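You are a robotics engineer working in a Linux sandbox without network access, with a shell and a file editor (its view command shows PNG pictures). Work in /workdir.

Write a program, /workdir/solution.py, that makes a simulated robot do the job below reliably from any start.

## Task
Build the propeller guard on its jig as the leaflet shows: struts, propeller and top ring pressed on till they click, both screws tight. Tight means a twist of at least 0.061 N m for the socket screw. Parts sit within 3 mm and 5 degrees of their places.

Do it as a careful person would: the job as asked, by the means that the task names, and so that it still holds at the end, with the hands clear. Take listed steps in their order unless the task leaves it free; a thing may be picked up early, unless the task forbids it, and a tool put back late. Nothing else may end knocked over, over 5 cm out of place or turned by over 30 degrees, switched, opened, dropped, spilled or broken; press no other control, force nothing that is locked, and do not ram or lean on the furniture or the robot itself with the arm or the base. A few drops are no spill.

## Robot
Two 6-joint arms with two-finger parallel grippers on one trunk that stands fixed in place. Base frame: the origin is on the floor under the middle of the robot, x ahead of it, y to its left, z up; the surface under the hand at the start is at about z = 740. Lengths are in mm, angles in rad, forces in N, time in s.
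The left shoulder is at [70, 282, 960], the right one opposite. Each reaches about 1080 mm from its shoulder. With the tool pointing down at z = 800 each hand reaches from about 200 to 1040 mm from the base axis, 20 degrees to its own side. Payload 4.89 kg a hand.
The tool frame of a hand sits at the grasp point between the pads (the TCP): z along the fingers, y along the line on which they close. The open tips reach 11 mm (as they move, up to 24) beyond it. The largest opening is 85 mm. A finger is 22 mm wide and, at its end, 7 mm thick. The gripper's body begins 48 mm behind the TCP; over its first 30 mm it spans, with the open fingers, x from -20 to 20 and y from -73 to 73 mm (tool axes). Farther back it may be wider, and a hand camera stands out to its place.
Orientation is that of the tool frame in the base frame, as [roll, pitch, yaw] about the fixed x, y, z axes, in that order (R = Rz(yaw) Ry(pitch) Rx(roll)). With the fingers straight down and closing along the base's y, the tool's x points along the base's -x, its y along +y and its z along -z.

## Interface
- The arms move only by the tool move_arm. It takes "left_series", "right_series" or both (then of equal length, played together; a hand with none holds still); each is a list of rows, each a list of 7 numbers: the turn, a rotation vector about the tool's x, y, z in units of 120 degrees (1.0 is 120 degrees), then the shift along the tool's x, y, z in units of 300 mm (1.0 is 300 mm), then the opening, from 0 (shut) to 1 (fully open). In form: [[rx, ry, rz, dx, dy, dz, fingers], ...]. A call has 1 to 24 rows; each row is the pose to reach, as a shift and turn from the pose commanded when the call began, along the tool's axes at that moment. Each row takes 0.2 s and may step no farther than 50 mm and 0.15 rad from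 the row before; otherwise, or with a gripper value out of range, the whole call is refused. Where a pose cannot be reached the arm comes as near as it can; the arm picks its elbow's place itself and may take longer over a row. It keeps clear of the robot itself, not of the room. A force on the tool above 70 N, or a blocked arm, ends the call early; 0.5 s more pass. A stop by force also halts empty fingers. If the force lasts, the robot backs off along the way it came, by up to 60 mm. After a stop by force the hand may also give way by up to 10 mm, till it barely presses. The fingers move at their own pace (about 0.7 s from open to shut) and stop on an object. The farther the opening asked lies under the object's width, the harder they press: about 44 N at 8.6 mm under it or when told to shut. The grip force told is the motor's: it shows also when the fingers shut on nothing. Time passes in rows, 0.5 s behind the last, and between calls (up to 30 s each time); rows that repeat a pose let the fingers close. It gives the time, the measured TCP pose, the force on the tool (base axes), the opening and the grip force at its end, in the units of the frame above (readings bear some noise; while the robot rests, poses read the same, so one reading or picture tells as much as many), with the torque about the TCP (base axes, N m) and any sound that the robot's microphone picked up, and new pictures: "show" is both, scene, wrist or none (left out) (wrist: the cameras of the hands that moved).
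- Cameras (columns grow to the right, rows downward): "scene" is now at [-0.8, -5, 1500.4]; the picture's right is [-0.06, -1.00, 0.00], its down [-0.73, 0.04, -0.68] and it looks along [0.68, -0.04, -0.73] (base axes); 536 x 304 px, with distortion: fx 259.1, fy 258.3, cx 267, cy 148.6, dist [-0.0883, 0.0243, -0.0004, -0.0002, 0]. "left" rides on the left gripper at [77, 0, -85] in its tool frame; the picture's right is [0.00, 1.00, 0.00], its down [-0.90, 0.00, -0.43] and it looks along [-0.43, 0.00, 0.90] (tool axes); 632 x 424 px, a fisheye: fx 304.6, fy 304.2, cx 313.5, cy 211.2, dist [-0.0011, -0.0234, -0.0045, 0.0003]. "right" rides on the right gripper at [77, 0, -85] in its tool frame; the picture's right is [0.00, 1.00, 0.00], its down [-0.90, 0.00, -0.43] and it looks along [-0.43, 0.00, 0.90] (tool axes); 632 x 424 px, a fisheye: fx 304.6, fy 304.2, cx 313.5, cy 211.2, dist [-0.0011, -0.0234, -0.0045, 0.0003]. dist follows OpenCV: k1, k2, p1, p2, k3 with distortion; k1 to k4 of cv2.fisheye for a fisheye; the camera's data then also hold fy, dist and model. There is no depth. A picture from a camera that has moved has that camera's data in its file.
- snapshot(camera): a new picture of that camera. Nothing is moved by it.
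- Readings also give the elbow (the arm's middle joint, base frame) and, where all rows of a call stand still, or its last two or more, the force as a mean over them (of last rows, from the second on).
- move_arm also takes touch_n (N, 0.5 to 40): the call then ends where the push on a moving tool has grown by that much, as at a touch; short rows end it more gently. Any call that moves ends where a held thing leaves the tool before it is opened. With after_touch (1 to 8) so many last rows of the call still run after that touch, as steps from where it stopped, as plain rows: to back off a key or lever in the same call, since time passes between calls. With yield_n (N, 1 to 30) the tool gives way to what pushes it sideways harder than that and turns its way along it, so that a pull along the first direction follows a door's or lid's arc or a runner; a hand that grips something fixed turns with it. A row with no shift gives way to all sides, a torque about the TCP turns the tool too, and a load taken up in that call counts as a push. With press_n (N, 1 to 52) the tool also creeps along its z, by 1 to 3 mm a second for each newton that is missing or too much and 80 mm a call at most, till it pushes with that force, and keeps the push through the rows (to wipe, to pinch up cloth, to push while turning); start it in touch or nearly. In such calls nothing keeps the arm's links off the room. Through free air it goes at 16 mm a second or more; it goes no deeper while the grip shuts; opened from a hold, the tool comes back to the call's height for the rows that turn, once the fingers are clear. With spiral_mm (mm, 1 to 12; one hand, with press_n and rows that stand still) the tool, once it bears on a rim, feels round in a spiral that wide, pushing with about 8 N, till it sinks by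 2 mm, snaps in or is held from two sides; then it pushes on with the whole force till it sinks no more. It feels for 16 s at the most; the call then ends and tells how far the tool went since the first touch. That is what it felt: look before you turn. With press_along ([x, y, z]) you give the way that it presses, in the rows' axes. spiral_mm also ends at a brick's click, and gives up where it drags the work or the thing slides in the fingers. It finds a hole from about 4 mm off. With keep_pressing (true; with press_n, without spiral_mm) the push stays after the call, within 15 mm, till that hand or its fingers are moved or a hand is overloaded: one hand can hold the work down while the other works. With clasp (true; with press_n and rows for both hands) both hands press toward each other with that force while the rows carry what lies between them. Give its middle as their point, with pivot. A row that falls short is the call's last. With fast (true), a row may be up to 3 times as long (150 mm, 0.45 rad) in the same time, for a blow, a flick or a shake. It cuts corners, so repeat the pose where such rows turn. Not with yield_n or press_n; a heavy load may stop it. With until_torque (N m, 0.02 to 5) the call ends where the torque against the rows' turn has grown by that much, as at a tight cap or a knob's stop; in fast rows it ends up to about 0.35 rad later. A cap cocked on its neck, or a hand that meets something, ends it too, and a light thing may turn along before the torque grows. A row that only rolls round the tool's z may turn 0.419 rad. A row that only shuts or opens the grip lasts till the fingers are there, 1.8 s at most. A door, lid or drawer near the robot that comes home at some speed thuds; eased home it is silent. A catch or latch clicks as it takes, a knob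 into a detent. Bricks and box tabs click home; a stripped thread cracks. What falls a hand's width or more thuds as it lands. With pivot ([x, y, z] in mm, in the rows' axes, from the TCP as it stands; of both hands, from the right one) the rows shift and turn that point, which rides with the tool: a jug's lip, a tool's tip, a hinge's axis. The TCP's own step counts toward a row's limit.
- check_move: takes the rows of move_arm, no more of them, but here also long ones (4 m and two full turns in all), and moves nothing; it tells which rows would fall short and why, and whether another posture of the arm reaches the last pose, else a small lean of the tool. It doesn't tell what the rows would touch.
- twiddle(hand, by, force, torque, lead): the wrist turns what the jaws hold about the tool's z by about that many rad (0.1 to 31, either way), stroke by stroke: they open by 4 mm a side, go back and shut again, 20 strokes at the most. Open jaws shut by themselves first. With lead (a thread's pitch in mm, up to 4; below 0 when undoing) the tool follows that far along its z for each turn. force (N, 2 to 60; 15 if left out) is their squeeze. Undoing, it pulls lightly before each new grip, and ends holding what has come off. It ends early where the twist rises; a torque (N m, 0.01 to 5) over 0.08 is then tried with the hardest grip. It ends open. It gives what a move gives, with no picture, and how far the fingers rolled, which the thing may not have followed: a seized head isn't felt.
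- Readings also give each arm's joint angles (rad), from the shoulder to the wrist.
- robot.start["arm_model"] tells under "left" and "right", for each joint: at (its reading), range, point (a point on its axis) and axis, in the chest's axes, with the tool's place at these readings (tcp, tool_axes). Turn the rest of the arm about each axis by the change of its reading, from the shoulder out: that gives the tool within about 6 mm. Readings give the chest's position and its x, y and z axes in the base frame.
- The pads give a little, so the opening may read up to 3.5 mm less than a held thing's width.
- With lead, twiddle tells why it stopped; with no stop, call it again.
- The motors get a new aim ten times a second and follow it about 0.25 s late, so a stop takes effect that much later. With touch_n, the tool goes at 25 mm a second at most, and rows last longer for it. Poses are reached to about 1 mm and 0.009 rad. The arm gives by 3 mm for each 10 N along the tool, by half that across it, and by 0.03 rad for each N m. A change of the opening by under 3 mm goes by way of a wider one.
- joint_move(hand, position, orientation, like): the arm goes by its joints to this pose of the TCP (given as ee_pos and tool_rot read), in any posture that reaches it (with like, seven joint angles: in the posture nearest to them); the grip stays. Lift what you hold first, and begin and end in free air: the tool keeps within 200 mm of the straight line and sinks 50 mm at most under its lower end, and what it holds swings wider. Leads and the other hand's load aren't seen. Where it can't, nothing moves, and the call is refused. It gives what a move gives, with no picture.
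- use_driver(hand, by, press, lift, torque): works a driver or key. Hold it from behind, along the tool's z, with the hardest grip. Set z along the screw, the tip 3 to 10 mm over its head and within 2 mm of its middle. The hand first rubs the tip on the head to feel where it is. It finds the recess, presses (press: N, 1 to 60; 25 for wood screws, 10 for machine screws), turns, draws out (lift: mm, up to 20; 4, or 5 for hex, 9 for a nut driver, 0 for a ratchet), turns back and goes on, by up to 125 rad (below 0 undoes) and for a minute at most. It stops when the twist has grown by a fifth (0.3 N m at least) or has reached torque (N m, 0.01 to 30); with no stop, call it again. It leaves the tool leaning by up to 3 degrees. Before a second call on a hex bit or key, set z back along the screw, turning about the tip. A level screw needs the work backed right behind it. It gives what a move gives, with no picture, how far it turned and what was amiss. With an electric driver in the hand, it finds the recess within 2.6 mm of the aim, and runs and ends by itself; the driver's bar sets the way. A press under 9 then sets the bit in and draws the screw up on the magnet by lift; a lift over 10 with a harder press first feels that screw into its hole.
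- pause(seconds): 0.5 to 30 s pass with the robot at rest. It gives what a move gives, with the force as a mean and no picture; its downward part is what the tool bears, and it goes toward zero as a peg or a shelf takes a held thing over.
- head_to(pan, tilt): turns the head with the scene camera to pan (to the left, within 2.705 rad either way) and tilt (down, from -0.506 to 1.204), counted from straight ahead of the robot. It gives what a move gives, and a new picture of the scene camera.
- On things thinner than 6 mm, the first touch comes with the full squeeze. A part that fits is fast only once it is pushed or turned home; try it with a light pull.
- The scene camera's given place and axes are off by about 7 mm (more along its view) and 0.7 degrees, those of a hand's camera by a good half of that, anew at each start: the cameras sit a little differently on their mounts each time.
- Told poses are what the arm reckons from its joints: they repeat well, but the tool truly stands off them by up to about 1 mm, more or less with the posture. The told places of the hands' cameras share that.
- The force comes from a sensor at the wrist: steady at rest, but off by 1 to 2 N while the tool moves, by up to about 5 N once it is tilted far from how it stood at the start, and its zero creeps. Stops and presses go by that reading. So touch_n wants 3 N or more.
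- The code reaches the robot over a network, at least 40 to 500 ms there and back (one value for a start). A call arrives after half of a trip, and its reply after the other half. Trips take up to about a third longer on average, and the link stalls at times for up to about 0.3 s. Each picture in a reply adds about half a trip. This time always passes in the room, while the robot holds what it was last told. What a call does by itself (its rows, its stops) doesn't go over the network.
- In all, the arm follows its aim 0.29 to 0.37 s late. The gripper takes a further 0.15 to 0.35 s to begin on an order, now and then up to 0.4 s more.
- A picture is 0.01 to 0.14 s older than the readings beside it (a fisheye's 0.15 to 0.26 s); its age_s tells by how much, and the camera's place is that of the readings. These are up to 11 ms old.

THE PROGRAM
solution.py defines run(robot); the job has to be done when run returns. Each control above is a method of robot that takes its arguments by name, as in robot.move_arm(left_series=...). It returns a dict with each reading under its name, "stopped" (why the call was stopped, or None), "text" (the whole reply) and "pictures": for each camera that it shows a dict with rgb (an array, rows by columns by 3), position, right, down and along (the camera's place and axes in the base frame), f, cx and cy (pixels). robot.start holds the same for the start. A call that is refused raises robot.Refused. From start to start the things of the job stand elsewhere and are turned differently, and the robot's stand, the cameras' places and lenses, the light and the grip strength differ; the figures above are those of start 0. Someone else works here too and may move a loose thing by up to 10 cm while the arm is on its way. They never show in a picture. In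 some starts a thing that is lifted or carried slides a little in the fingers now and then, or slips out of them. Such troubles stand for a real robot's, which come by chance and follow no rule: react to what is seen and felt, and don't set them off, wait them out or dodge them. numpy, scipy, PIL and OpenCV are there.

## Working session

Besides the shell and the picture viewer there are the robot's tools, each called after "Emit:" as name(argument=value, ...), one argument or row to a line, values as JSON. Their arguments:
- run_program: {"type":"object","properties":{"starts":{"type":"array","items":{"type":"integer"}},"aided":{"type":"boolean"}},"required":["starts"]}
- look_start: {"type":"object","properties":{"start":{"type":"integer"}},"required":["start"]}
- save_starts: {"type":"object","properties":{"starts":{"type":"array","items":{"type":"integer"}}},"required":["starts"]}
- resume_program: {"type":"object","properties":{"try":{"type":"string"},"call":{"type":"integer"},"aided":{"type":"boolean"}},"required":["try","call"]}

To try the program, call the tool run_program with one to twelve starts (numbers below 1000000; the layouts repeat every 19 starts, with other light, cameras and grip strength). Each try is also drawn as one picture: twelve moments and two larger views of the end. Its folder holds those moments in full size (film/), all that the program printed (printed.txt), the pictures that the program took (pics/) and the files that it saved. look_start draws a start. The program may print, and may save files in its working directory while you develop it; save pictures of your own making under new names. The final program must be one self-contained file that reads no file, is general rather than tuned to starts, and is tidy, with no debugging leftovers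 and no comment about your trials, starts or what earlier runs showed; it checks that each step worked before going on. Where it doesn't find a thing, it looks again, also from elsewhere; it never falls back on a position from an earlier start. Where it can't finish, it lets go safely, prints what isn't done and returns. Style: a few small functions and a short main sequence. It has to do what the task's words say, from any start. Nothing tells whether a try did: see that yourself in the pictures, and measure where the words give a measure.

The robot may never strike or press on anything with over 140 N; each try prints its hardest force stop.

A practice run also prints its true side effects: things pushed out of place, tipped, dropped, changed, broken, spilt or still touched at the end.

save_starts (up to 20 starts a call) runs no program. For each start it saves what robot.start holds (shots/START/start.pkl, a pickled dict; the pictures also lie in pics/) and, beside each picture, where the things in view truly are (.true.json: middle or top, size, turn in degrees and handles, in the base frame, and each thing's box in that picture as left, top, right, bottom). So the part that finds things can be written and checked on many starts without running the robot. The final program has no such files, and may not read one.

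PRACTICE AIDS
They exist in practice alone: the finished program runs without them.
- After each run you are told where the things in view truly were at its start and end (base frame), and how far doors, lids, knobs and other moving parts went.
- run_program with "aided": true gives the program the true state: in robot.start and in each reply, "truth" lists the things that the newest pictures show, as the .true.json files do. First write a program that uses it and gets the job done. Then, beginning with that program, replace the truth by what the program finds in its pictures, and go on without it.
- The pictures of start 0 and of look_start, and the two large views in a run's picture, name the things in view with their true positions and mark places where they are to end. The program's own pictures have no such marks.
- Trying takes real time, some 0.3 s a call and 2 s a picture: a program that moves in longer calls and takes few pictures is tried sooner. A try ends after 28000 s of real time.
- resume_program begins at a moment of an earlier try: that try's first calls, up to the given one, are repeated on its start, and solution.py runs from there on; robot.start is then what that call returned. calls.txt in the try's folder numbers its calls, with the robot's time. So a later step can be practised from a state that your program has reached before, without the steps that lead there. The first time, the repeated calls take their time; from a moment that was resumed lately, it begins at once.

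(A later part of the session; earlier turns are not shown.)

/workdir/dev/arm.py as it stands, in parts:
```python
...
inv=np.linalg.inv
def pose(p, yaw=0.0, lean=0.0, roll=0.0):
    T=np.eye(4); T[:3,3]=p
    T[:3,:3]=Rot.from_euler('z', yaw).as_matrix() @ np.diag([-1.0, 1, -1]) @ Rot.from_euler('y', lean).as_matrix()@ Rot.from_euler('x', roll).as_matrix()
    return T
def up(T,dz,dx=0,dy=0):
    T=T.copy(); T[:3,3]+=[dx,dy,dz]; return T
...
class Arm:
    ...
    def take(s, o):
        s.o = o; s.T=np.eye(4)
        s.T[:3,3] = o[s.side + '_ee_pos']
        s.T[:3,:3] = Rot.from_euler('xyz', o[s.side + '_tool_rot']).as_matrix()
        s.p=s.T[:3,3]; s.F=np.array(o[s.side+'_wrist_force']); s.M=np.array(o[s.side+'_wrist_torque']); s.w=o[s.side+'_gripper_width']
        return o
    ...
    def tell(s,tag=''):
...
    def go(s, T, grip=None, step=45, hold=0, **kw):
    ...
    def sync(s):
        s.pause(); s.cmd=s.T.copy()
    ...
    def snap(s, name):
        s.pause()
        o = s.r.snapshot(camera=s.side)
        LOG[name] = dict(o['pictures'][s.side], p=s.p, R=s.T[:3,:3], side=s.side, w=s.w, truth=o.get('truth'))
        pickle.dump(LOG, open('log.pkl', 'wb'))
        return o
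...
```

```bash
cd /workdir; cat dev/vis.py; cat dev/arm.py
```

```text
import numpy as np, cv2
from scipy.spatial.transform import Rotation as Rot
from scipy.optimize import least_squares

def frame(p=(0,0,0), w=(0,0,0)):
    T = np.eye(4); T[:3,:3] = Rot.from_rotvec(w).as_matrix(); T[:3,3] = p; return T
def apply(T, P): return P @ T[:3,:3].T + T[:3,3]
inv = np.linalg.inv

class View:
    def __init__(s, d, mount=np.eye(4)):
        s.d = d; s.rgb = d['rgb']
        s.told = np.eye(4); u,_,vt = np.linalg.svd(np.c_[d['right'], d['down'], d['along']]); s.told[:3,:3] = u@vt; s.told[:3,3] = d['position']
        s.T = s.told @ mount
        s.f = np.array([d['f'], d['fy']]); s.c = np.array([d['cx'], d['cy']]); s.k = np.array(d['dist'])
        s.img = cv2.GaussianBlur(s.rgb.astype(np.float32), (0,0), 0.7)
    def pix(s, C):
        r = np.hypot(C[...,0], C[...,1]) + 1e-9; t = np.arctan2(r, C[...,2]); t2 = t*t
        td = t*(1 + t2*(s.k[0] + t2*(s.k[1] + t2*(s.k[2] + t2*s.k[3]))))
        return C[...,:2]*(td/r)[...,None]*s.f + s.c
    def project(s, P): return s.pix(apply(inv(s.T), P))
    def rays(s, uv):
        q = (np.asarray(uv,float) - s.c)/s.f; td = np.hypot(q[...,0], q[...,1]) + 1e-9; t = td.copy()
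        for _ in range(12):
            t2=t*t; t = td/(1 + t2*(s.k[0] + t2*(s.k[1] + t2*(s.k[2] + t2*s.k[3]))))
        C = np.concatenate([q*(np.sin(t)/td)[...,None], np.cos(t)[...,None]], -1)
        return C @ s.T[:3,:3].T
    def at(s, uv, z):
        r = s.rays(uv); return s.T[:3,3] + r*((z - s.T[2,3])/r[...,2])[...,None]
    def top(s, c, half, z, res):
        g = np.arange(-half, half+1e-6, res); X,Y = np.meshgrid(c[0]-g, c[1]-g, indexing='ij')
        uv = s.project(np.stack([X,Y,np.full_like(X,z)],-1)).astype(np.float32)
        return cv2.remap(s.rgb, uv[...,0], uv[...,1], cv2.INTER_CUBIC)

def rod(r, z0, z1, x=0, y=0, r1=None, n=24):
    a = np.arange(n)*2*np.pi/n; r1 = r if r1 is None else r1
    return np.r_[np.c_[x+r*np.cos(a), y+r*np.sin(a), np.full(n,z0)], np.c_[x+r1*np.cos(a), y+r1*np.sin(a), np.full(n,z1)]]
def box(x0,x1,y0,y1,z0,z1): return np.array([[x,y,z] for x in (x0,x1) for y in (y0,y1) for z in (z0,z1)],float)
def hoop(r0,r1,z0,z1,n=72):
    return [np.array([[r*np.cos(a), r*np.sin(a), z] for a in (k*2*np.pi/n,(k+1)*2*np.pi/n) for r in (r0,r1) for z in (z0,z1)]) for k in range(n)]

def outline(view, pieces, T, gap=4.0):
    """silhouette samples as (i, j, t), normals"""
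    M = inv(view.T) @ T; V = np.concatenate(pieces); C = apply(M, V)
    mask = np.zeros((view.rgb.shape[0]*2, view.rgb.shape[1]*2), np.uint8)
    I,J,TT = [],[],[]; o = 0
    for pc in pieces:
        c = C[o:o+len(pc)]
        if c[:,2].min() > 5:
            h = cv2.convexHull((c[:,:2]/c[:,2:]*300).astype(np.float32), returnPoints=False)[:,0] + o
            a, b = h, np.roll(h,-1); uv = view.pix(C[h])
            n = np.maximum(1,(np.linalg.norm(uv-np.roll(uv,-1,0),axis=1)/gap).astype(int))
            i, j = np.repeat(a,n), np.repeat(b,n); k = np.concatenate([np.arange(m) for m in n]); nn=np.repeat(n,n)
            poly = view.pix(C[i] + (C[j]-C[i])*(k/nn)[:,None])
            cv2.fillPoly(mask, [np.round((poly*2+0.5)*8).astype(np.int32)], 1, shift=3)
            I.append(i); J.append(j); TT.append((k+0.5)/nn)
        o += len(pc)
    I,J,TT = map(np.concatenate,(I,J,TT))
    P = C[I] + (C[J]-C[I])*TT[:,None]; uv = view.pix(P); tg = view.pix(P + (C[J]-C[I])*0.01) - uv
    nr = np.c_[tg[:,1], -tg[:,0]]; nr /= np.linalg.norm(nr,axis=1,keepdims=True)+1e-12
    h,w = view.rgb.shape[:2]
    ok = (uv[:,0]>4)&(uv[:,0]<w-5)&(uv[:,1]>4)&(uv[:,1]<h-5)&(np.linalg.norm(uv-view.c,axis=1)<305)
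    for d in (1.2, 2.5):
        q = np.clip(np.round((uv+nr*d)*2+0.5).astype(int), 0, [2*w-1,2*h-1]); ok &= mask[q[:,1],q[:,0]]==0
    ok &= ~((uv[:,1]>258)&(np.abs(uv[:,0]-313)>85))
    return I[ok],J[ok],TT[ok],uv[ok],nr[ok]

def edges(view, uv, nr, reach, pol=None):
    s = np.arange(-reach-1, reach+1.01, 0.5)
    q = (uv[:,None]+nr[:,None]*s[None,:,None]).astype(np.float32)
    prof = cv2.remap(view.img, q[...,0], q[...,1], cv2.INTER_LINEAR, borderMode=cv2.BORDER_REPLICATE)
    g = prof[:,2:]-prof[:,:-2]; s = s[1:-1]
    g = np.linalg.norm(g,axis=2) if pol is None else np.maximum(g@np.array(pol,float),0)
    k = np.argmax((g*np.exp(-0.5*(s/reach)**2))[:,1:-1],1)+1; r = np.arange(len(k))
    for _ in range(2):
        k = np.clip(k + (g[r,k+1]>g[r,k]).astype(int) - (g[r,k-1]>g[r,k]).astype(int), 1, len(s)-2)
    a,b,c = g[r,k-1],g[r,k],g[r,k+1]
    off = s[k] + 0.25*np.clip((a-c)/np.minimum(a-2*b+c,-1e-6),-1,1)
    return off, (b>=a)&(b>=c)&(b>4)

def fit(build, x0, views, reaches=(8,5,3,2,2), pol=None, verbose=True, prior=None):
    """build(x) -> pieces, T, list of camera poses"""
    x = np.array(x0,float)
    for reach in reaches:
        pieces,T,cams = build(x); obs=[]
        for v,c in zip(views,cams):
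            v.T = c; I,J,t,uv,nr = outline(v,pieces,T); off,ok = edges(v,uv,nr,reach,pol)
            obs.append((I[ok],J[ok],t[ok],(uv+nr*off[:,None])[ok],nr[ok]))
        def res(x, each=False):
            pieces,T,cams = build(x); V = apply(T,np.concatenate(pieces)); out=[]
            for v,c,(I,J,t,uv,nr) in zip(views,cams,obs):
                out.append(((v.pix(apply(inv(c),V[I]+(V[J]-V[I])*t[:,None]))-uv)*nr).sum(1))
            if each: return out
            return np.concatenate(out+[(x-np.array(x0))*(0.02 if prior is None else prior)])
        r = least_squares(res,x,loss='cauchy',f_scale=reach/6,x_scale='jac',max_nfev=15); x = r.x
    if verbose: print('median |res|', [f'{np.median(np.abs(e)):.2f}' for e in res(x,True)], 'n', [len(o[0]) for o in obs])
    for v,c in zip(views,build(x)[2]): v.T=c
    return x

def overlay(view, pieces, T, scale=3, gamma=0.6, pad=12):
    I,J,t,uv,nr = outline(view,pieces,T,gap=3)
    x0,y0 = np.maximum(uv.min(0)-pad,0).astype(int); x1,y1 = (uv.max(0)+pad).astype(int)
    im = (255*(view.rgb[y0:y1,x0:x1]/255.)**gamma).astype(np.uint8)
    if scale>20: scale = scale/max(im.shape[:2])
    im = cv2.resize(im,None,fx=scale,fy=scale,interpolation=cv2.INTER_CUBIC)
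    for u in uv: cv2.circle(im,tuple(np.round(((u-[x0,y0]+0.5)*scale-0.5)*8).astype(int)),7,(255,0,0),-1,cv2.LINE_AA,3)
    return im
def tile(ims,out='/tmp/m.png',cols=3):
    h=max(i.shape[0] for i in ims);w=max(i.shape[1] for i in ims)
    W=np.zeros((h*((len(ims)+cols-1)//cols),w*cols,3),np.uint8)
    for k,i in enumerate(ims): W[(k//cols)*h:(k//cols)*h+i.shape[0],(k%cols)*w:(k%cols)*w+i.shape[1]]=i
    cv2.imwrite(out,W[...,::-1])
import numpy as np, cv2, pickle, sys
from scipy.spatial.transform import Rotation as Rot
np.set_printoptions(precision=2,suppress=True,linewidth=170)
inv=np.linalg.inv
def pose(p, yaw=0.0, lean=0.0, roll=0.0):
    T=np.eye(4); T[:3,3]=p
    T[:3,:3]=Rot.from_euler('z', yaw).as_matrix() @ np.diag([-1.0, 1, -1]) @ Rot.from_euler('y', lean).as_matrix()@ Rot.from_euler('x', roll).as_matrix()
    return T
def up(T,dz,dx=0,dy=0):
    T=T.copy(); T[:3,3]+=[dx,dy,dz]; return T
LOG = {}
class Arm:
    def __init__(s, robot, side, grip=1.0):
        s.r, s.side = robot, side
        s.take(robot.start); s.grip = grip; s.cmd=s.T.copy()
    def take(s, o):
        s.o = o; s.T=np.eye(4)
        s.T[:3,3] = o[s.side + '_ee_pos']
        s.T[:3,:3] = Rot.from_euler('xyz', o[s.side + '_tool_rot']).as_matrix()
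        s.p=s.T[:3,3]; s.F=np.array(o[s.side+'_wrist_force']); s.M=np.array(o[s.side+'_wrist_torque']); s.w=o[s.side+'_gripper_width']
        return o
    def err(s,T):
        return np.r_[s.p-T[:3,3], Rot.from_matrix(s.T[:3,:3]@T[:3,:3].T).as_rotvec()*1000]
    def tell(s,tag=''):
        tail=' | '.join(l[:150] for l in s.o['text'].split('\n') if not l.startswith(('left_','right_','time','chest','head','left j','right j')) and l!=s.o['stopped'])
        print(f"{tag} t={s.o['time']} p={s.p} err={s.err(s.cmd)} F={s.F} M={s.M} w={s.w} g={s.o[s.side+'_grasp_force']} stop={str(s.o['stopped'])[:75]} [{tail}]")
    def go(s, T, grip=None, step=45, hold=0, **kw):
        if grip is not None: s.grip = grip
        while True:
            D=inv(s.cmd)@T; d=D[:3,3]; w = Rot.from_matrix(D[:3,:3]).as_rotvec()
            n = int(max(np.linalg.norm(d) / step, np.linalg.norm(w) / 0.14)) + 1
            m = min(n, 24-hold)
            rows = [[*(w * k / n / (2 * np.pi / 3)), *(d * k / n / 300), s.grip] for k in range(1, m + 1)]
            o = s.take(s.r.move_arm(**{s.side + '_series': rows+rows[-1:]*hold}, **kw))
            D[:3,:3]=Rot.from_rotvec(w*m/n).as_matrix(); D[:3,3]=d*m/n; s.cmd=s.cmd@D
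            if o['stopped'] or 'press_n' in kw:
                s.cmd[2,3]=s.p[2]; return o
            if m == n: return o
    def sync(s):
        s.pause(); s.cmd=s.T.copy()
    def fine(s,T,**kw):
        s.go(up(T,4),hold=3); e=s.err(s.cmd); s.cmd[:3,3]=s.p
        if np.abs(e[3:]).max()>3: s.cmd=s.T.copy()
        s.go(T,hold=2); print('   fine',e,s.err(T))
    def fingers(s,mm):
        return s.go(s.cmd,grip=min(1,mm/85),hold=4)
    def pause(s,t=0.5): return s.take(s.r.pause(seconds=t))
    def snap(s, name):
        s.pause()
        o = s.r.snapshot(camera=s.side)
        LOG[name] = dict(o['pictures'][s.side], p=s.p, R=s.T[:3,:3], side=s.side, w=s.w, truth=o.get('truth'))
        pickle.dump(LOG, open('log.pkl', 'wb'))
        return o
    def via(s, T, z=930, **kw):
        s.go(up(s.cmd,max(0,z-s.cmd[2,3]))); s.go(up(T,max(0,z-T[2,3])),**kw); s.go(T)
def truth(o,name):
    for t in o.get('truth') or []:
        if name in t['name']: print('   truth',t['name'],t['centre'],t['yaw'],t['tilt'],t['foot_top_z'])
```

```bash
cd /workdir; cat solution.py; cat dev/geo0.py dev/show.py; tail -30 runs/010_start0/calls.txt | cut -c1-200; cat runs/012_start0/printed.txt | cut -c1-260 | tail -50
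```

```text
import numpy as np, cv2, pickle, sys
from scipy.spatial.transform import Rotation as Rot
np.set_printoptions(precision=2,suppress=True,linewidth=170)
inv=np.linalg.inv
def pose(p, yaw=0.0, lean=0.0, roll=0.0):
    T=np.eye(4); T[:3,3]=p
    T[:3,:3]=Rot.from_euler('z', yaw).as_matrix() @ np.diag([-1.0, 1, -1]) @ Rot.from_euler('y', lean).as_matrix()@ Rot.from_euler('x', roll).as_matrix()
    return T
def up(T,dz,dx=0,dy=0):
    T=T.copy(); T[:3,3]+=[dx,dy,dz]; return T
LOG = {}
class Arm:
    def __init__(s, robot, side, grip=1.0):
        s.r, s.side = robot, side
        s.take(robot.start); s.grip = grip; s.cmd=s.T.copy()
    def take(s, o):
        s.o = o; s.T=np.eye(4)
        s.T[:3,3] = o[s.side + '_ee_pos']
        s.T[:3,:3] = Rot.from_euler('xyz', o[s.side + '_tool_rot']).as_matrix()
        s.p=s.T[:3,3]; s.F=np.array(o[s.side+'_wrist_force']); s.M=np.array(o[s.side+'_wrist_torque']); s.w=o[s.side+'_gripper_width']
        return o
    def err(s,T):
        return np.r_[s.p-T[:3,3], Rot.from_matrix(s.T[:3,:3]@T[:3,:3].T).as_rotvec()*1000]
    def tell(s,tag=''):
        tail=' | '.join(l[:150] for l in s.o['text'].split('\n') if not l.startswith(('left_','right_','time','chest','head','left j','right j')) and l!=s.o['stopped'])
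        print(f"{tag} t={s.o['time']} p={s.p} err={s.err(s.cmd)} F={s.F} M={s.M} w={s.w} g={s.o[s.side+'_grasp_force']} stop={str(s.o['stopped'])[:75]} [{tail}]")
    def go(s, T, grip=None, step=45, hold=0, **kw):
        if grip is not None: s.grip = grip
        while True:
            D=inv(s.cmd)@T; d=D[:3,3]; w = Rot.from_matrix(D[:3,:3]).as_rotvec()
            n = int(max(np.linalg.norm(d) / step, np.linalg.norm(w) / 0.14)) + 1
            m = min(n, 24-hold)
            rows = [[*(w * k / n / (2 * np.pi / 3)), *(d * k / n / 300), s.grip] for k in range(1, m + 1)]
            o = s.take(s.r.move_arm(**{s.side + '_series': rows+rows[-1:]*hold}, **kw))
            D[:3,:3]=Rot.from_rotvec(w*m/n).as_matrix(); D[:3,3]=d*m/n; s.cmd=s.cmd@D
            if o['stopped'] or 'press_n' in kw:
                s.cmd[2,3]=s.p[2]; return o
            if m == n: return o
    def sync(s):
        s.pause(); s.cmd=s.T.copy()
    def fine(s,T,**kw):
        s.go(up(T,4),hold=3); e=s.err(s.cmd); s.cmd[:3,3]=s.p
        if np.abs(e[3:]).max()>3: s.cmd=s.T.copy()
        s.go(T,hold=2); print('   fine',e,s.err(T))
    def fingers(s,mm):
        return s.go(s.cmd,grip=min(1,mm/85),hold=4)
    def pause(s,t=0.5): return s.take(s.r.pause(seconds=t))
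    def snap(s, name):
        s.pause()
        o = s.r.snapshot(camera=s.side)
        LOG[name] = dict(o['pictures'][s.side], p=s.p, R=s.T[:3,:3], side=s.side, w=s.w, truth=o.get('truth'))
        pickle.dump(LOG, open('log.pkl', 'wb'))
        return o
    def via(s, T, z=930, **kw):
        s.go(up(s.cmd,max(0,z-s.cmd[2,3]))); s.go(up(T,max(0,z-T[2,3])),**kw); s.go(T)
def truth(o,name):
    for t in o.get('truth') or []:
        if name in t['name']: print('   truth',t['name'],t['centre'],t['yaw'],t['tilt'],t['foot_top_z'])
def st(o):
    t=[t for t in o['truth'] if 'key' in t['name'] or ('screw' in t['name'] and t['centre'][2]>800)]; print('      ',[(a['centre'],a['yaw'],a['tilt'],a['foot_top_z'][0]) for a in t]); return t
def short(A,tag): print(tag,A.p,A.F,A.M,str(A.o['stopped'])[:18])
def run(robot):
    L, R = Arm(robot, 'left',1), Arm(robot, 'right',0)
    t=st(R.snap('a'))
    if len(t)<2: return
    dz=935-[a for a in t if 'key' in a['name']][0]['foot_top_z'][1]
    G=pose([734.1,0.2,933+dz],0)
    R.cmd=G.copy(); R.cmd[2,3]=R.p[2]
    for dx,dy in ((-2.5,0),(0,0),(-0.7,0),(-1.4,0),(-0.7,0.7),(-0.7,-0.7)):
        R.go(up(G,0,dx,dy),hold=2); R.go(up(G,-10,dx,dy),step=1.5,touch_n=3); short(R,f'touch {dx} {dy}')
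        st(R.snap(f'k{dx}_{dy}'))
        R.go(up(R.cmd,4))
    R.go(up(G,0,-0.7,0),hold=2); R.go(up(G,-10,-0.7,0),step=1.5,touch_n=3)
    for k in range(1,9):
        T=pose(R.cmd[:3,3],-0.25*k)
        R.go(T,hold=2,press_n=4); short(R,f'turn {k}')
        st(R.snap(f't{k}'))
import sys; sys.path.insert(0,'/workdir/dev')
from vis import *
import pickle, json
from PIL import Image
np.set_printoptions(precision=2,suppress=True,linewidth=170)
L=pickle.load(open('/workdir/runs/004_start0/log.pkl','rb'))
import glob
for f in glob.glob('/workdir/runs/002_start0/pics/*_*.json'):
    d=json.load(open(f)); n=f.split('/')[-1][:-5]
    if 'scene' in n: continue
    d['rgb']=np.array(Image.open(f[:-5]+'.png').convert('RGB')); L[n]=d
M=pickle.load(open('/workdir/dev/mount0.pkl','rb'))
B={'left':[0.49,0.05,0.95],'right':[-0.05,1.13,0.64]}
def V(n):
    side='right' if n.startswith(('cal_right','clamp','tube2','prop','key','peg')) or n.endswith('right') else 'left'
    d=dict(L[n]); d['position']=np.array(d['position'])-B[side]
    return View(d,M[side])
def gfit(name,model,g0,pose0,names,pol,free=(0,1,2,5),reaches=(6,4,3,2,2),w=0.05):
    views=[V(n) for n in names]; cams=[v.T.copy() for v in views]; keys=list(g0); pose0=np.array(pose0,float); free=list(free)
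    def build(x):
        p=pose0.copy(); p[free]=x[:len(free)]
        return model(**dict(zip(keys,x[len(free):]))), frame(p[:3],p[3:]), cams
    x=fit(build,list(pose0[free])+list(g0.values()),views,reaches,pol,prior=np.r_[[0.01]*len(free),[w]*len(keys)])
    print(name,x[:len(free)],{k:round(float(v),2) for k,v in zip(keys,x[len(free):])})
    return views,build(x)[0],build(x)[1]
def rect(v,T,z,x0,x1,y0,y1,res=0.1,gamma=0.5,grid=10):
    X,Y=np.meshgrid(np.arange(x0,x1,res),np.arange(y1,y0,-res))
    uv=v.project(apply(T,np.stack([X,Y,np.full_like(X,z)],-1))).astype(np.float32)
    im=cv2.remap((255*(v.rgb/255.)**gamma).astype(np.uint8),uv[...,0],uv[...,1],cv2.INTER_CUBIC)
    for gx in np.arange(np.ceil(x0/grid)*grid,x1,grid):
        for gy in np.arange(np.ceil(y0/grid)*grid,y1,grid):
            cv2.drawMarker(im,(int(round((gx-x0)/res)),int(round((y1-gy)/res))),(255,255,0) if gx and gy else (255,0,0),cv2.MARKER_CROSS,7)
    return im
import sys, pickle, argparse, numpy as np
from PIL import Image, ImageDraw
a=argparse.ArgumentParser();a.add_argument('log');a.add_argument('names',nargs='+');a.add_argument('-o',default='/tmp/m.png');a.add_argument('-c',type=int,default=2);a.add_argument('-s',type=float,default=1);a.add_argument('-r',type=int,default=0);a.add_argument('--crop');a.add_argument('-g',type=float,default=1)
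a=a.parse_args()
L=pickle.load(open(a.log,'rb'))
ims=[]
for n in a.names:
    crop=a.crop
    if ':' in n: n,crop=n.split(':')
    x=L[n]['rgb']
    if a.g!=1: x=(255*(x/255.)**a.g).astype(np.uint8)
    im=Image.fromarray(x)
    if crop: im=im.crop(tuple(map(int,crop.split(','))))
    if a.r: im=im.rotate(a.r,expand=True)
    im=im.resize((int(im.width*a.s),int(im.height*a.s)),Image.BICUBIC)
    ImageDraw.Draw(im).text((3,3),n,fill=(255,255,0)); ims.append(im)
w=max(i.width for i in ims);h=max(i.height for i in ims);cols=a.c
W=Image.new('RGB',(w*cols,h*((len(ims)+cols-1)//cols)))
for k,i in enumerate(ims): W.paste(i,((k%cols)*w,(k//cols)*h))
W.save(a.o)
273 462.4 s snapshot
274 463.9 s move_arm
275 465.1 s pause
276 465.4 s snapshot
277 466.6 s move_arm
278 469.8 s move_arm
279 470.9 s move_arm
280 472.2 s pause
281 473.3 s move_arm
282 476.7 s move_arm
283 477.8 s move_arm
284 479.1 s pause
285 479.3 s snapshot
286 481.1 s move_arm
287 482.6 s move_arm
288 485.1 s move_arm
289 486.4 s pause
290 486.7 s snapshot
291 488.9 s move_arm
292 490.2 s move_arm
293 491.5 s pause
294 491.8 s snapshot
295 495.2 s move_arm
296 496.9 s move_arm
297 498.4 s move_arm
298 499.7 s pause
299 499.9 s snapshot
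300 561.1 s use_driver
301 562.4 s pause
302 562.6 s snapshot
       [([734.0, 0.0, 815.0], 30.0, 0, 805.0), ([735.0, 0.0, 884.0], -180.0, 0, 832.0)]
touch -2.5 0 [732.3   0.4 928.6] [-0.4  1.1  0.8] [-0.15 -0.01  0.03] stopped in row 6 (
       [([734.0, 0.0, 815.0], 30.0, 0, 805.0), ([733.0, 0.0, 877.0], -180.0, 0, 826.0)]
touch 0 0 [734.   -0.5 927.7] [-0.2  0.4  0.7] [-0.19 -0.03  0.03] stopped in row 7 (
       [([734.0, 0.0, 815.0], 30.0, 0, 805.0), ([735.0, 0.0, 876.0], -180.0, 0, 824.0)]
touch -0.7 0 [734.    0.5 928.6] [0.  0.6 0.5] [-0.1  -0.03  0.03] stopped in row 5 (
       [([734.0, 0.0, 815.0], 30.0, 0, 805.0), ([734.0, 1.0, 877.0], -180.0, 0, 826.0)]
touch -1.4 0 [732.8   0.6 928.8] [-0.2  0.5  0.4] [-0.08 -0.02  0.02] stopped in row 5 (
       [([734.0, 0.0, 815.0], 30.0, 0, 805.0), ([733.0, 1.0, 877.0], -180.0, 0, 826.0)]
touch -0.7 0.7 [734.1   0.6 928.7] [-0.3  0.6  0.5] [-0.05 -0.09  0.01] stopped in row 5 (
       [([734.0, 0.0, 815.0], 30.0, 0, 805.0), ([734.0, 1.0, 877.0], -180.0, 0, 826.0)]
touch -0.7 -0.7 [734.2  -0.5 927.6] [0.  0.6 0.7] [-0.15 -0.07  0.02] stopped in row 6 (
       [([734.0, 0.0, 815.0], 30.0, 0, 805.0), ([734.0, 0.0, 876.0], -180.0, 0, 824.0)]
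turn 1 [734.2   0.4 928.6] [-0.5  0.9  4.1] [-0.21 -0.02  0.01] None
       [([734.0, 0.0, 815.0], 18.0, 0, 805.0), ([735.0, 1.0, 877.0], 166.0, 0, 826.0)]
turn 2 [733.9   0.4 928.5] [0.7 0.7 3.7] [-0.15 -0.12  0.02] None
       [([734.0, 0.0, 815.0], 4.0, 0, 805.0), ([734.0, 1.0, 877.0], 151.0, 0, 826.0)]
turn 3 [734.6   0.6 928.3] [-0.1  0.5  3.7] [-0.15 -0.07  0.04] None
       [([734.0, 0.0, 815.0], -9.0, 0, 805.0), ([735.0, 1.0, 877.0], 137.0, 0, 825.0)]
turn 4 [734.5   0.6 928.3] [-0.2  0.7  4. ] [-0.15 -0.04  0.03] None
       [([734.0, 0.0, 815.0], -21.0, 0, 805.0), ([735.0, 1.0, 877.0], 123.0, 0, 825.0)]
turn 5 [734.4   0.7 928.3] [-0.1  0.6  3.6] [-0.13 -0.04  0.01] None
       [([734.0, 0.0, 815.0], -34.0, 0, 805.0), ([734.0, 1.0, 877.0], 108.0, 0, 825.0)]
turn 6 [734.2   0.6 928.2] [-0.4  0.5  4.3] [-0.11  0.    0.02] None
       [([734.0, 0.0, 815.0], -46.0, 0, 805.0), ([734.0, 0.0, 877.0], 94.0, 0, 825.0)]
turn 7 [733.9   0.9 928.3] [0.7 0.7 3.7] [-0.15 -0.12  0.02] None
       [([734.0, 0.0, 815.0], -57.0, 0, 805.0), ([734.0, 1.0, 877.0], 80.0, 0, 825.0)]
turn 8 [733.9   1.  928.3] [-0.5  1.9  3.8] [-0.09 -0.01  0.02] None
       [([734.0, 0.0, 815.0], -70.0, 0, 805.0), ([734.0, 1.0, 877.0], 66.0, 0, 825.0)]
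```

View /workdir/start0/pics/000_scene.png

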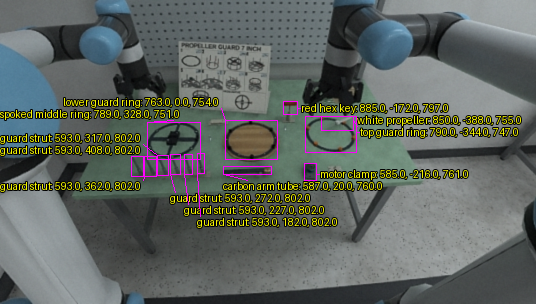

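```bash
cd /workdir; cat dev/arm.py > solution.py; cat >> solution.py <<'EOF'
def st(o):
    t=[t for t in o['truth'] if 'key' in t['name'] or ('screw' in t['name'] and t['centre'][2]>800)]; print('      ',[(a['centre'],a['yaw'],a['tilt'],a['foot_top_z'][0]) for a in t]); return t
def short(A,tag): print(tag,A.p,A.F,A.M,str(A.o['stopped'])[:18])
def run(robot):
    L, R = Arm(robot, 'left',1), Arm(robot, 'right',0)
    t=st(R.snap('a'))
    if len(t)<2: return
    dz=935-[a for a in t if 'key' in a['name']][0]['foot_top_z'][1]
    G=pose([734.1,-0.7,933+dz],0)
    R.cmd=G.copy(); R.cmd[2,3]=R.p[2]; R.cmd[1,3]=0.2
    R.go(up(G,0,0,-3),hold=2); R.go(G,hold=2); short(R,'start')
    st(R.snap('b'))
    for k in range(3):
        o=R.take(robot.use_driver(hand='right',by=14,press=10,lift=5,torque=0.1)); R.tell('drv'); print(o['text'][:600])
        st(R.snap(f'd{k}'))
EOF
```

```text
(no output)
```

Emit:
resume_program(
  try="010_start0",
  call=297,
  aided=true,
)

```text
start 0: the program ran to its end; ended at 643 s after 15 calls; force stops 0; side effects: guard key is still touched; picture: runs/013_start0/film.png
truly, at the start (base frame, mm): spoked middle ring middle [789.0, 328.0, 751.0], turned -94.0 degrees; carbon arm tube middle [587.0, 20.0, 760.0], turned -90.0 degrees; motor clamp middle [585.0, -216.0, 761.0], turned -101.0 degrees; guard strut middle [593.0, 408.0, 802.0], turned -90.0 degrees; guard strut middle [593.0, 362.0, 802.0], turned -90.0 degrees; guard strut middle [593.0, 317.0, 802.0], turned -90.0 degrees; guard strut middle [593.0, 272.0, 802.0], turned -90.0 degrees; guard strut middle [593.0, 227.0, 802.0], turned -90.0 degrees; guard strut middle [593.0, 182.0, 802.0], turned -90.0 degrees; socket screw middle [825.0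, -149.0, 750.0], turned -173.0 degrees; socket screw middle [777.0, 171.0, 750.0], turned 120.0 degrees; white propeller middle [850.0, -388.0, 755.0], turned 113.0 degrees; top guard ring middle [790.0, -344.0, 747.0], turned -81.0 degrees; lower guard ring middle [763.0, 0.0, 754.0], turned -90.0 degrees; red hex key middle [885.0, -172.0, 797.0], turned -90.0 degrees
truly, at the end (base frame, mm): spoked middle ring middle [763.0, 0.0, 802.0], turned -90.0 degrees; carbon arm tube middle [763.0, -65.0, 805.0], turned -90.0 degrees; motor clamp middle [763.0, -1.0, 827.0], turned -90.0 degrees; guard strut middle [662.0, 0.0, 807.0], turned -90.0 degrees; guard strut middle [712.0, 87.0, 807.0], turned -90.0 degrees; guard strut middle [712.0, -88.0, 807.0], turned -90.0 degrees; guard strut middle [813.0, 87.0, 807.0], turned -90.0 degrees; guard strut middle [813.0, -88.0, 807.0], turned -90.0 degrees; guard strut middle [864.0, 0.0, 807.0], turned -90.0 degrees; socket screw middle [825.0, -149.0, 750.0], turned -173.0 degrees; socket screw middle [734.0, 0.0, 812.0], turned 6.0 degrees; white propeller middle [850.0, -388.0, 755.0], turned 113.0 degrees; top guard ring middle [790.0, -344.0, 747.0], turned -81.0 degrees; red hex key middle [734.0, -1.0, 871.0], turned -175.0 degrees; lower guard ring middle [763.0, 0.0, 754.0], turned -90.0 degrees; leaflet middle [1066.0, 115.0, 873.0], turned -100.0 degrees
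0.16 -0.16  0.  ] w=15.9 g=44.0 stop=None [turned: 7.871]
time: 574.8
left_ee_pos: [600.7, 400.5, 999.2]
left_tool_rot: [-3.138, 0.002, 3.136]
left_wrist_force: [0.0, 0.9, 0.0]
left_wrist_torque: [-0.12, 0.04, -0.01]
left_gripper_width: 15.5
left_grasp_force: 0.1
left_joint angles: [-0.216, 0.134, 0.0, 1.801, 1.937, 1.567, -0.22]
left_elbow: [117.1, 425.1, 1381.0]
right_ee_pos: [734.7, -1.0, 929.4]
right_tool_rot: [-3.14, -0.005, 1.063]
right_wrist_force: [0.6, 0.3, -3.0]
right_wrist_torque: [-0.16, -0.16, 0.0]
right_gripper_width: 15.9
right_grasp_force: 44.0
right_joint angles: [0.386, 0.785, 0.0, 1.016, 1.803, 1.566, 2.463]
right_elbow: [336.0, -3
       [([734.0, 0.0, 818.0], 113.0, 2, 807.0), ([734.0, -1.0, 878.0], 61.0, 0, 826.0)]
drv t=626.3 p=[733.8  -1.6 928. ] err=[   -0.3     -0.9     -5.      11.73     3.68 -1843.59] F=[ 2.   0.5 -3.3] M=[-0.2  -0.16  0.  ] w=15.9 g=43.7 stop=None [turned: 13.526]
time: 626.3
left_ee_pos: [600.8, 400.5, 999.2]
left_tool_rot: [-3.138, 0.002, 3.136]
left_wrist_force: [0.1, 1.1, -0.1]
left_wrist_torque: [-0.16, 0.04, 0.0]
left_gripper_width: 15.5
left_grasp_force: 0.1
left_joint angles: [-0.216, 0.134, 0.0, 1.801, 1.937, 1.567, -0.22]
left_elbow: [117.1, 425.1, 1381.0]
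right_ee_pos: [733.8, -1.6, 928.0]
right_tool_rot: [3.138, -0.01, 1.298]
right_wrist_force: [2.0, 0.5, -3.3]
right_wrist_torque: [-0.2, -0.16, 0.0]
right_gripper_width: 15.9
right_grasp_force: 43.7
right_joint angles: [0.384, 0.778, 0.0, 1.031, 1.819, 1.566, 2.227]
right_elbow: [333.9, -301.
       [([734.0, -1.0, 816.0], 67.0, 2, 806.0), ([734.0, -1.0, 877.0], 74.0, 1, 825.0)]
drv t=640.9 p=[733.1  -1.  925.5] err=[-1.   -0.3  -7.5   3.32  6.16 90.58] F=[0.6 1.  0.4] M=[-0.13  0.07  0.04] w=15.9 g=44.2 stop=the twist has grown [turned: 0.07 | stopped: the twist has grown]
time: 640.9
left_ee_pos: [600.7, 400.5, 999.3]
left_tool_rot: [-3.138, 0.002, 3.136]
left_wrist_force: [0.0, 1.0, 0.0]
left_wrist_torque: [-0.14, 0.04, 0.0]
left_gripper_width: 15.5
left_grasp_force: 0.0
left_joint angles: [-0.216, 0.136, 0.0, 1.801, 1.937, 1.567, -0.22]
left_elbow: [117.1, 425.1, 1381.0]
right_ee_pos: [733.1, -1.0, 925.5]
right_tool_rot: [3.138, -0.006, -3.051]
right_wrist_force: [0.6, 1.0, 0.4]
right_wrist_torque: [-0.13, 0.07, 0.04]
right_gripper_width: 15.9
right_grasp_force: 44.2
right_joint angles: [0.386, 0.787, 0.0, 1.021, 1.805, 1.566, 0.295]
right_elbow: [336.0, -299
       [([734.0, 0.0, 812.0], 6.0, 0, 802.0), ([734.0, -1.0, 871.0], -175.0, 0, 819.0)]
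```

```bash
cd /workdir; grep -v -E '^(left_|right_|time)' runs/013_start0/printed.txt | cut -c1-260; cat runs/013_start0/calls.txt | tail -16
```

```text
       [([734.0, 0.0, 815.0], 30.0, 0, 805.0), ([735.0, 0.0, 884.0], -180.0, 0, 832.0)]
start [734.4  -0.9 932.8] [-0.1  0.9 -0.3] [-0.13 -0.01  0.04] None
       [([734.0, 0.0, 815.0], 30.0, 0, 805.0), ([735.0, -1.0, 881.0], -180.0, 0, 830.0)]
drv t=574.8 p=[734.7  -1.  929.4] err=[    0.6     -0.3     -3.6      4.22     4.71 -2078.58] F=[ 0.6  0.3 -3. ] M=[-0.16 -0.16  0.  ] w=15.9 g=44.0 stop=None [turned: 7.871]
       [([734.0, 0.0, 818.0], 113.0, 2, 807.0), ([734.0, -1.0, 878.0], 61.0, 0, 826.0)]
drv t=626.3 p=[733.8  -1.6 928. ] err=[   -0.3     -0.9     -5.      11.73     3.68 -1843.59] F=[ 2.   0.5 -3.3] M=[-0.2  -0.16  0.  ] w=15.9 g=43.7 stop=None [turned: 13.526]
       [([734.0, -1.0, 816.0], 67.0, 2, 806.0), ([734.0, -1.0, 877.0], 74.0, 1, 825.0)]
drv t=640.9 p=[733.1  -1.  925.5] err=[-1.   -0.3  -7.5   3.32  6.16 90.58] F=[0.6 1.  0.4] M=[-0.13  0.07  0.04] w=15.9 g=44.2 stop=the twist has grown [turned: 0.07 | stopped: the twist has grown]
       [([734.0, 0.0, 812.0], 6.0, 0, 802.0), ([734.0, -1.0, 871.0], -175.0, 0, 819.0)]
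297 498.4 s move_arm
298 499.7 s pause
299 499.9 s snapshot
300 501.6 s move_arm
301 503.1 s move_arm
302 504.4 s pause
303 504.6 s snapshot
304 574.8 s use_driver
305 576.1 s pause
306 576.4 s snapshot
307 626.3 s use_driver
308 627.6 s pause
309 627.8 s snapshot
310 640.9 s use_driver
311 642.1 s pause
312 642.4 s snapshot
```

```bash
cd /workdir
cat dev/arm.py > solution.py; cat >> solution.py <<'EOF'
def st(o):
    t=[t for t in o['truth'] if 'key' in t['name'] or ('screw' in t['name'] and t['centre'][2]>800) or 'middle' in t['name']]; print('      ',[(a['centre'],a['yaw'],a['tilt'],a['foot_top_z'][0]) for a in t]); return t
def short(A,tag): print(tag,A.o['time'],A.p,A.F,A.M,str(A.o['stopped'])[:18], [l for l in A.o['text'].split('\n') if 'heard' in l or 'turned' in l or 'amiss' in l], round(A.o['right_joint angles'][-1],2))
def run(robot):
    L, R = Arm(robot, 'left',1), Arm(robot, 'right',0)
    t=st(R.snap('a')); 
    G=pose([734.1,0.3,933],0)
    R.cmd=G.copy(); R.cmd[2,3]=R.p[2]; R.cmd[1,3]=0.2
    R.go(up(G,0,0,-3),hold=2); R.go(G,hold=2); short(R,'start')
    st(R.snap('b'))
    for k in range(5):
        o=R.take(robot.use_driver(hand='right',by=40,press=6,lift=5,torque=0.1)); short(R,'drv'); 
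        if k==0: print({a:b for a,b in o.items() if not a.startswith(('left','right','truth','text','pict'))})
        st(R.snap(f'd{k}'))
        if o['stopped'] and 'twist' in o['stopped']: break
    R.sync(); T0=R.cmd.copy()
    for k in range(1,25):
        T=T0@pose([0,0,0],0)@inv(pose([0,0,0],-0.05*k))@np.eye(4) if 0 else T0.copy()
        T[:3,:3]=T0[:3,:3]@Rot.from_euler('z',0.05*k).as_matrix(); T[2,3]-=1
        R.go(T,hold=3); short(R,f'turn {0.05*k:.2f}')
        if k%4==0: st(R.snap(f't{k}'))
EOF
```

```text
(no output)
```

Emit:
resume_program(
  try="010_start0",
  call=297,
  aided=true,
)

```text
start 0: the program ran to its end; ended at 718 s after 52 calls; force stops 0; side effects: guard key is still touched; picture: runs/014_start0/film.png
truly, at the start (base frame, mm): spoked middle ring middle [789.0, 328.0, 751.0], turned -94.0 degrees; carbon arm tube middle [587.0, 20.0, 760.0], turned -90.0 degrees; motor clamp middle [585.0, -216.0, 761.0], turned -101.0 degrees; guard strut middle [593.0, 408.0, 802.0], turned -90.0 degrees; guard strut middle [593.0, 362.0, 802.0], turned -90.0 degrees; guard strut middle [593.0, 317.0, 802.0], turned -90.0 degrees; guard strut middle [593.0, 272.0, 802.0], turned -90.0 degrees; guard strut middle [593.0, 227.0, 802.0], turned -90.0 degrees; guard strut middle [593.0, 182.0, 802.0], turned -90.0 degrees; socket screw middle [825.0, -149.0, 750.0], turned -173.0 degrees; socket screw middle [777.0, 171.0, 750.0], turned 120.0 degrees; white propeller middle [850.0, -388.0, 755.0], turned 113.0 degrees; top guard ring middle [790.0, -344.0, 747.0], turned -81.0 degrees; lower guard ring middle [763.0, 0.0, 754.0], turned -90.0 degrees; red hex key middle [885.0, -172.0, 797.0], turned -90.0 degrees
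truly, at the end (base frame, mm): spoked middle ring middle [764.0, -1.0, 803.0], turned -90.0 degrees; carbon arm tube middle [764.0, -66.0, 806.0], turned -90.0 degrees; motor clamp middle [764.0, -2.0, 829.0], turned -90.0 degrees; guard strut middle [662.0, -1.0, 808.0], turned -90.0 degrees; guard strut middle [713.0, 86.0, 809.0], turned -90.0 degrees; guard strut middle [713.0, -88.0, 807.0], turned -90.0 degrees; guard strut middle [814.0, 86.0, 809.0], turned -90.0 degrees; guard strut middle [814.0, -88.0, 807.0], turned -90.0 degrees; guard strut middle [864.0, -1.0, 808.0], turned -90.0 degrees; socket screw middle [825.0, -149.0, 750.0], turned -173.0 degrees; socket screw middle [735.0, -2.0, 814.0], turned -32.0 degrees; white propeller middle [850.0, -388.0, 755.0], turned 113.0 degrees; top guard ring middle [790.0, -344.0, 747.0], turned -81.0 degrees; red hex key middle [738.0, -13.0, 872.0], turned 24.0 degrees; lower guard ring middle [763.0, 0.0, 755.0], turned -90.0 degrees; leaflet middle [1066.0, 115.0, 873.0], turned -100.0 degrees
.0 [733.7  -0.1 924.3] [0.2 1.3 2.4] [-0.16  0.03  0.19] None [] 2.55
       [([762.0, 0.0, 802.0], -90.0, 0, 791.0), ([733.0, 0.0, 812.0], 6.0, 0, 802.0), ([733.0, -1.0, 871.0], 56.0, 0, 819.0)]
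turn 0.25 677.3 [733.7   0.1 924.3] [0.7 1.6 2.4] [-0.19  0.08  0.2 ] None [] 2.6
turn 0.30 679.0 [733.5  -0.5 924.3] [0.9 1.7 2.5] [-0.22  0.04  0.2 ] None [] 2.65
turn 0.35 680.7 [733.5  -0.3 924.3] [0.8 1.8 2.5] [-0.23  0.03  0.24] None [] 2.7
turn 0.40 682.4 [733.6  -0.2 924.3] [1.  1.7 2.8] [-0.2   0.06  0.25] None [] 2.75
       [([762.0, 0.0, 802.0], -90.0, 0, 791.0), ([733.0, 0.0, 812.0], -5.0, 0, 802.0), ([733.0, -1.0, 871.0], 45.0, 0, 819.0)]
turn 0.45 685.8 [733.6  -0.1 924.3] [0.6 1.8 2.3] [-0.23  0.03  0.28] None [] 2.8
turn 0.50 687.5 [733.8  -0.  924.3] [0.5 1.6 2.1] [-0.19  0.03  0.31] None [] 2.85
turn 0.55 689.2 [733.8  -0.4 924.3] [0.9 2.  2.6] [-0.26  0.05  0.3 ] None [] 2.9
turn 0.60 690.9 [733.8  -0.2 924.3] [1.1 1.4 2.6] [-0.17  0.09  0.33] None [] 2.94
       [([762.0, 0.0, 802.0], -90.0, 0, 791.0), ([733.0, 0.0, 812.0], -16.0, 0, 802.0), ([733.0, 0.0, 871.0], 34.0, 0, 819.0)]
turn 0.65 694.3 [734.   -0.  924.3] [0.9 1.2 1.8] [-0.06  0.11  0.36] None [] 3.0
turn 0.70 696.0 [734.1  -0.  924.3] [1.3 1.6 1.8] [-0.22  0.09  0.37] None [] 3.05
turn 0.75 697.7 [733.9  -1.5 924.6] [0.3 5.  3.2] [-0.08  0.04  0.38] None [] 3.05
turn 0.80 699.4 [735.3  -3.1 925.1] [-2.3  7.4  3.1] [-0.01  0.1   0.39] None [] 3.05
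       [([763.0, -1.0, 802.0], -90.0, 0, 791.0), ([734.0, -1.0, 812.0], -23.0, 0, 802.0), ([734.0, -2.0, 871.0], 27.0, 2, 819.0)]
turn 0.85 702.8 [736.   -5.3 924.9] [-2.   9.8  2.5] [0.24 0.17 0.39] None [] 3.04
turn 0.90 704.5 [736.9  -7.9 925.2] [-2.4 10.8  3.6] [0.48 0.22 0.42] None [] 3.04
turn 0.95 706.1 [737.5  -9.7 925.3] [-2.  12.8  3. ] [0.65 0.1  0.41] None [] 3.04
turn 1.00 707.9 [738.6 -11.7 925.3] [-4.4 12.6  3.2] [0.85 0.16 0.35] None [] 3.04
       [([763.0, -1.0, 802.0], -90.0, 0, 790.0), ([734.0, -1.0, 813.0], -27.0, 1, 802.0), ([736.0, -7.0, 872.0], 26.0, 7, 819.0)]
turn 1.05 711.2 [739.4 -14.8 925.4] [-3.5 14.9  2.5] [0.97 0.11 0.43] None [] 3.04
turn 1.10 712.9 [740.6 -17.2 924.9] [-4.8 15.4  2.5] [1.04 0.23 0.43] None [] 3.04
turn 1.15 714.6 [740.8 -20.4 925.1] [-3.6 15.4  0.8] [1.01 0.19 0.44] None [] 3.04
turn 1.20 716.3 [742.  -23.4 924.7] [-4.6 15.1  0.9] [0.92 0.24 0.46] None [] 3.04
       [([764.0, -1.0, 803.0], -90.0, 1, 790.0), ([735.0, -2.0, 814.0], -32.0, 1, 803.0), ([738.0, -13.0, 872.0], 24.0, 14, 819.0)]
```

```bash
cd /workdir; cat runs/014_start0/printed.txt | cut -c1-240
```

```text
       [([763.0, 0.0, 802.0], -90.0, 0, 791.0), ([734.0, 0.0, 815.0], 30.0, 0, 805.0), ([735.0, 0.0, 884.0], -180.0, 0, 832.0)]
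start 503.1 [734.6   0.4 932.7] [-0.1  1.1 -0.2] [-0.14 -0.01  0.03] None [] 0.38
       [([763.0, 0.0, 802.0], -90.0, 0, 791.0), ([734.0, 0.0, 815.0], 30.0, 0, 805.0), ([735.0, 0.0, 881.0], -180.0, 0, 830.0)]
drv 578.2 [733.7  -0.9 930.5] [-0.3  1.  -0.3] [-0.12 -0.05  0.02] None ['turned: 4.032'] 2.37
{'stopped': None, 'time': 578.2, 'chest position': [0.0, -0.0, 960.0], 'chest axes': [[1.0, 0.0, 0.0], [0.0, 1.0, 0.0], [0.0, 0.0, 1.0]], 'head pan, tilt': [-0.059, 0.819], 'turned': 4.032}
       [([762.0, 0.0, 802.0], -90.0, 0, 791.0), ([733.0, 0.0, 814.0], -172.0, 0, 804.0), ([733.0, -1.0, 879.0], 66.0, 1, 827.0)]
drv 626.6 [733.4  -1.1 931. ] [ 2.2 -0.2 -3.8] [-0.14 -0.28  0.  ] None ['turned: 2.985'] 2.45
       [([763.0, 0.0, 805.0], -90.0, 2, 789.0), ([734.0, 0.0, 817.0], 174.0, 2, 807.0), ([734.0, -1.0, 877.0], 62.0, 1, 825.0)]
drv 664.2 [733.7  -0.3 924.3] [0.  1.1 1. ] [-0.2   0.04  0.03] the twist has grow ['turned: 9.111'] 2.36
       [([762.0, 0.0, 802.0], -90.0, 0, 791.0), ([733.0, 0.0, 812.0], 9.0, 0, 802.0), ([733.0, -1.0, 871.0], 67.0, 0, 819.0)]
turn 0.05 668.9 [733.7  -0.3 924.3] [0.1 0.7 2.5] [-0.17  0.08  0.02] None [] 2.4
turn 0.10 670.6 [733.7  -0.3 924.3] [0.4 1.1 2.5] [-0.17  0.05  0.02] None [] 2.46
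turn 0.15 672.3 [733.7  -0.2 924.3] [0.2 1.1 2.4] [-0.14  0.03  0.13] None [] 2.5
turn 0.20 674.0 [733.7  -0.1 924.3] [0.2 1.3 2.4] [-0.16  0.03  0.19] None [] 2.55
       [([762.0, 0.0, 802.0], -90.0, 0, 791.0), ([733.0, 0.0, 812.0], 6.0, 0, 802.0), ([733.0, -1.0, 871.0], 56.0, 0, 819.0)]
turn 0.25 677.3 [733.7   0.1 924.3] [0.7 1.6 2.4] [-0.19  0.08  0.2 ] None [] 2.6
turn 0.30 679.0 [733.5  -0.5 924.3] [0.9 1.7 2.5] [-0.22  0.04  0.2 ] None [] 2.65
turn 0.35 680.7 [733.5  -0.3 924.3] [0.8 1.8 2.5] [-0.23  0.03  0.24] None [] 2.7
turn 0.40 682.4 [733.6  -0.2 924.3] [1.  1.7 2.8] [-0.2   0.06  0.25] None [] 2.75
       [([762.0, 0.0, 802.0], -90.0, 0, 791.0), ([733.0, 0.0, 812.0], -5.0, 0, 802.0), ([733.0, -1.0, 871.0], 45.0, 0, 819.0)]
turn 0.45 685.8 [733.6  -0.1 924.3] [0.6 1.8 2.3] [-0.23  0.03  0.28] None [] 2.8
turn 0.50 687.5 [733.8  -0.  924.3] [0.5 1.6 2.1] [-0.19  0.03  0.31] None [] 2.85
turn 0.55 689.2 [733.8  -0.4 924.3] [0.9 2.  2.6] [-0.26  0.05  0.3 ] None [] 2.9
turn 0.60 690.9 [733.8  -0.2 924.3] [1.1 1.4 2.6] [-0.17  0.09  0.33] None [] 2.94
       [([762.0, 0.0, 802.0], -90.0, 0, 791.0), ([733.0, 0.0, 812.0], -16.0, 0, 802.0), ([733.0, 0.0, 871.0], 34.0, 0, 819.0)]
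turn 0.65 694.3 [734.   -0.  924.3] [0.9 1.2 1.8] [-0.06  0.11  0.36] None [] 3.0
turn 0.70 696.0 [734.1  -0.  924.3] [1.3 1.6 1.8] [-0.22  0.09  0.37] None [] 3.05
turn 0.75 697.7 [733.9  -1.5 924.6] [0.3 5.  3.2] [-0.08  0.04  0.38] None [] 3.05
turn 0.80 699.4 [735.3  -3.1 925.1] [-2.3  7.4  3.1] [-0.01  0.1   0.39] None [] 3.05
       [([763.0, -1.0, 802.0], -90.0, 0, 791.0), ([734.0, -1.0, 812.0], -23.0, 0, 802.0), ([734.0, -2.0, 871.0], 27.0, 2, 819.0)]
turn 0.85 702.8 [736.   -5.3 924.9] [-2.   9.8  2.5] [0.24 0.17 0.39] None [] 3.04
turn 0.90 704.5 [736.9  -7.9 925.2] [-2.4 10.8  3.6] [0.48 0.22 0.42] None [] 3.04
turn 0.95 706.1 [737.5  -9.7 925.3] [-2.  12.8  3. ] [0.65 0.1  0.41] None [] 3.04
turn 1.00 707.9 [738.6 -11.7 925.3] [-4.4 12.6  3.2] [0.85 0.16 0.35] None [] 3.04
       [([763.0, -1.0, 802.0], -90.0, 0, 790.0), ([734.0, -1.0, 813.0], -27.0, 1, 802.0), ([736.0, -7.0, 872.0], 26.0, 7, 819.0)]
turn 1.05 711.2 [739.4 -14.8 925.4] [-3.5 14.9  2.5] [0.97 0.11 0.43] None [] 3.04
turn 1.10 712.9 [740.6 -17.2 924.9] [-4.8 15.4  2.5] [1.04 0.23 0.43] None [] 3.04
turn 1.15 714.6 [740.8 -20.4 925.1] [-3.6 15.4  0.8] [1.01 0.19 0.44] None [] 3.04
turn 1.20 716.3 [742.  -23.4 924.7] [-4.6 15.1  0.9] [0.92 0.24 0.46] None [] 3.04
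       [([764.0, -1.0, 803.0], -90.0, 1, 790.0), ([735.0, -2.0, 814.0], -32.0, 1, 803.0), ([738.0, -13.0, 872.0], 24.0, 14, 819.0)]
```

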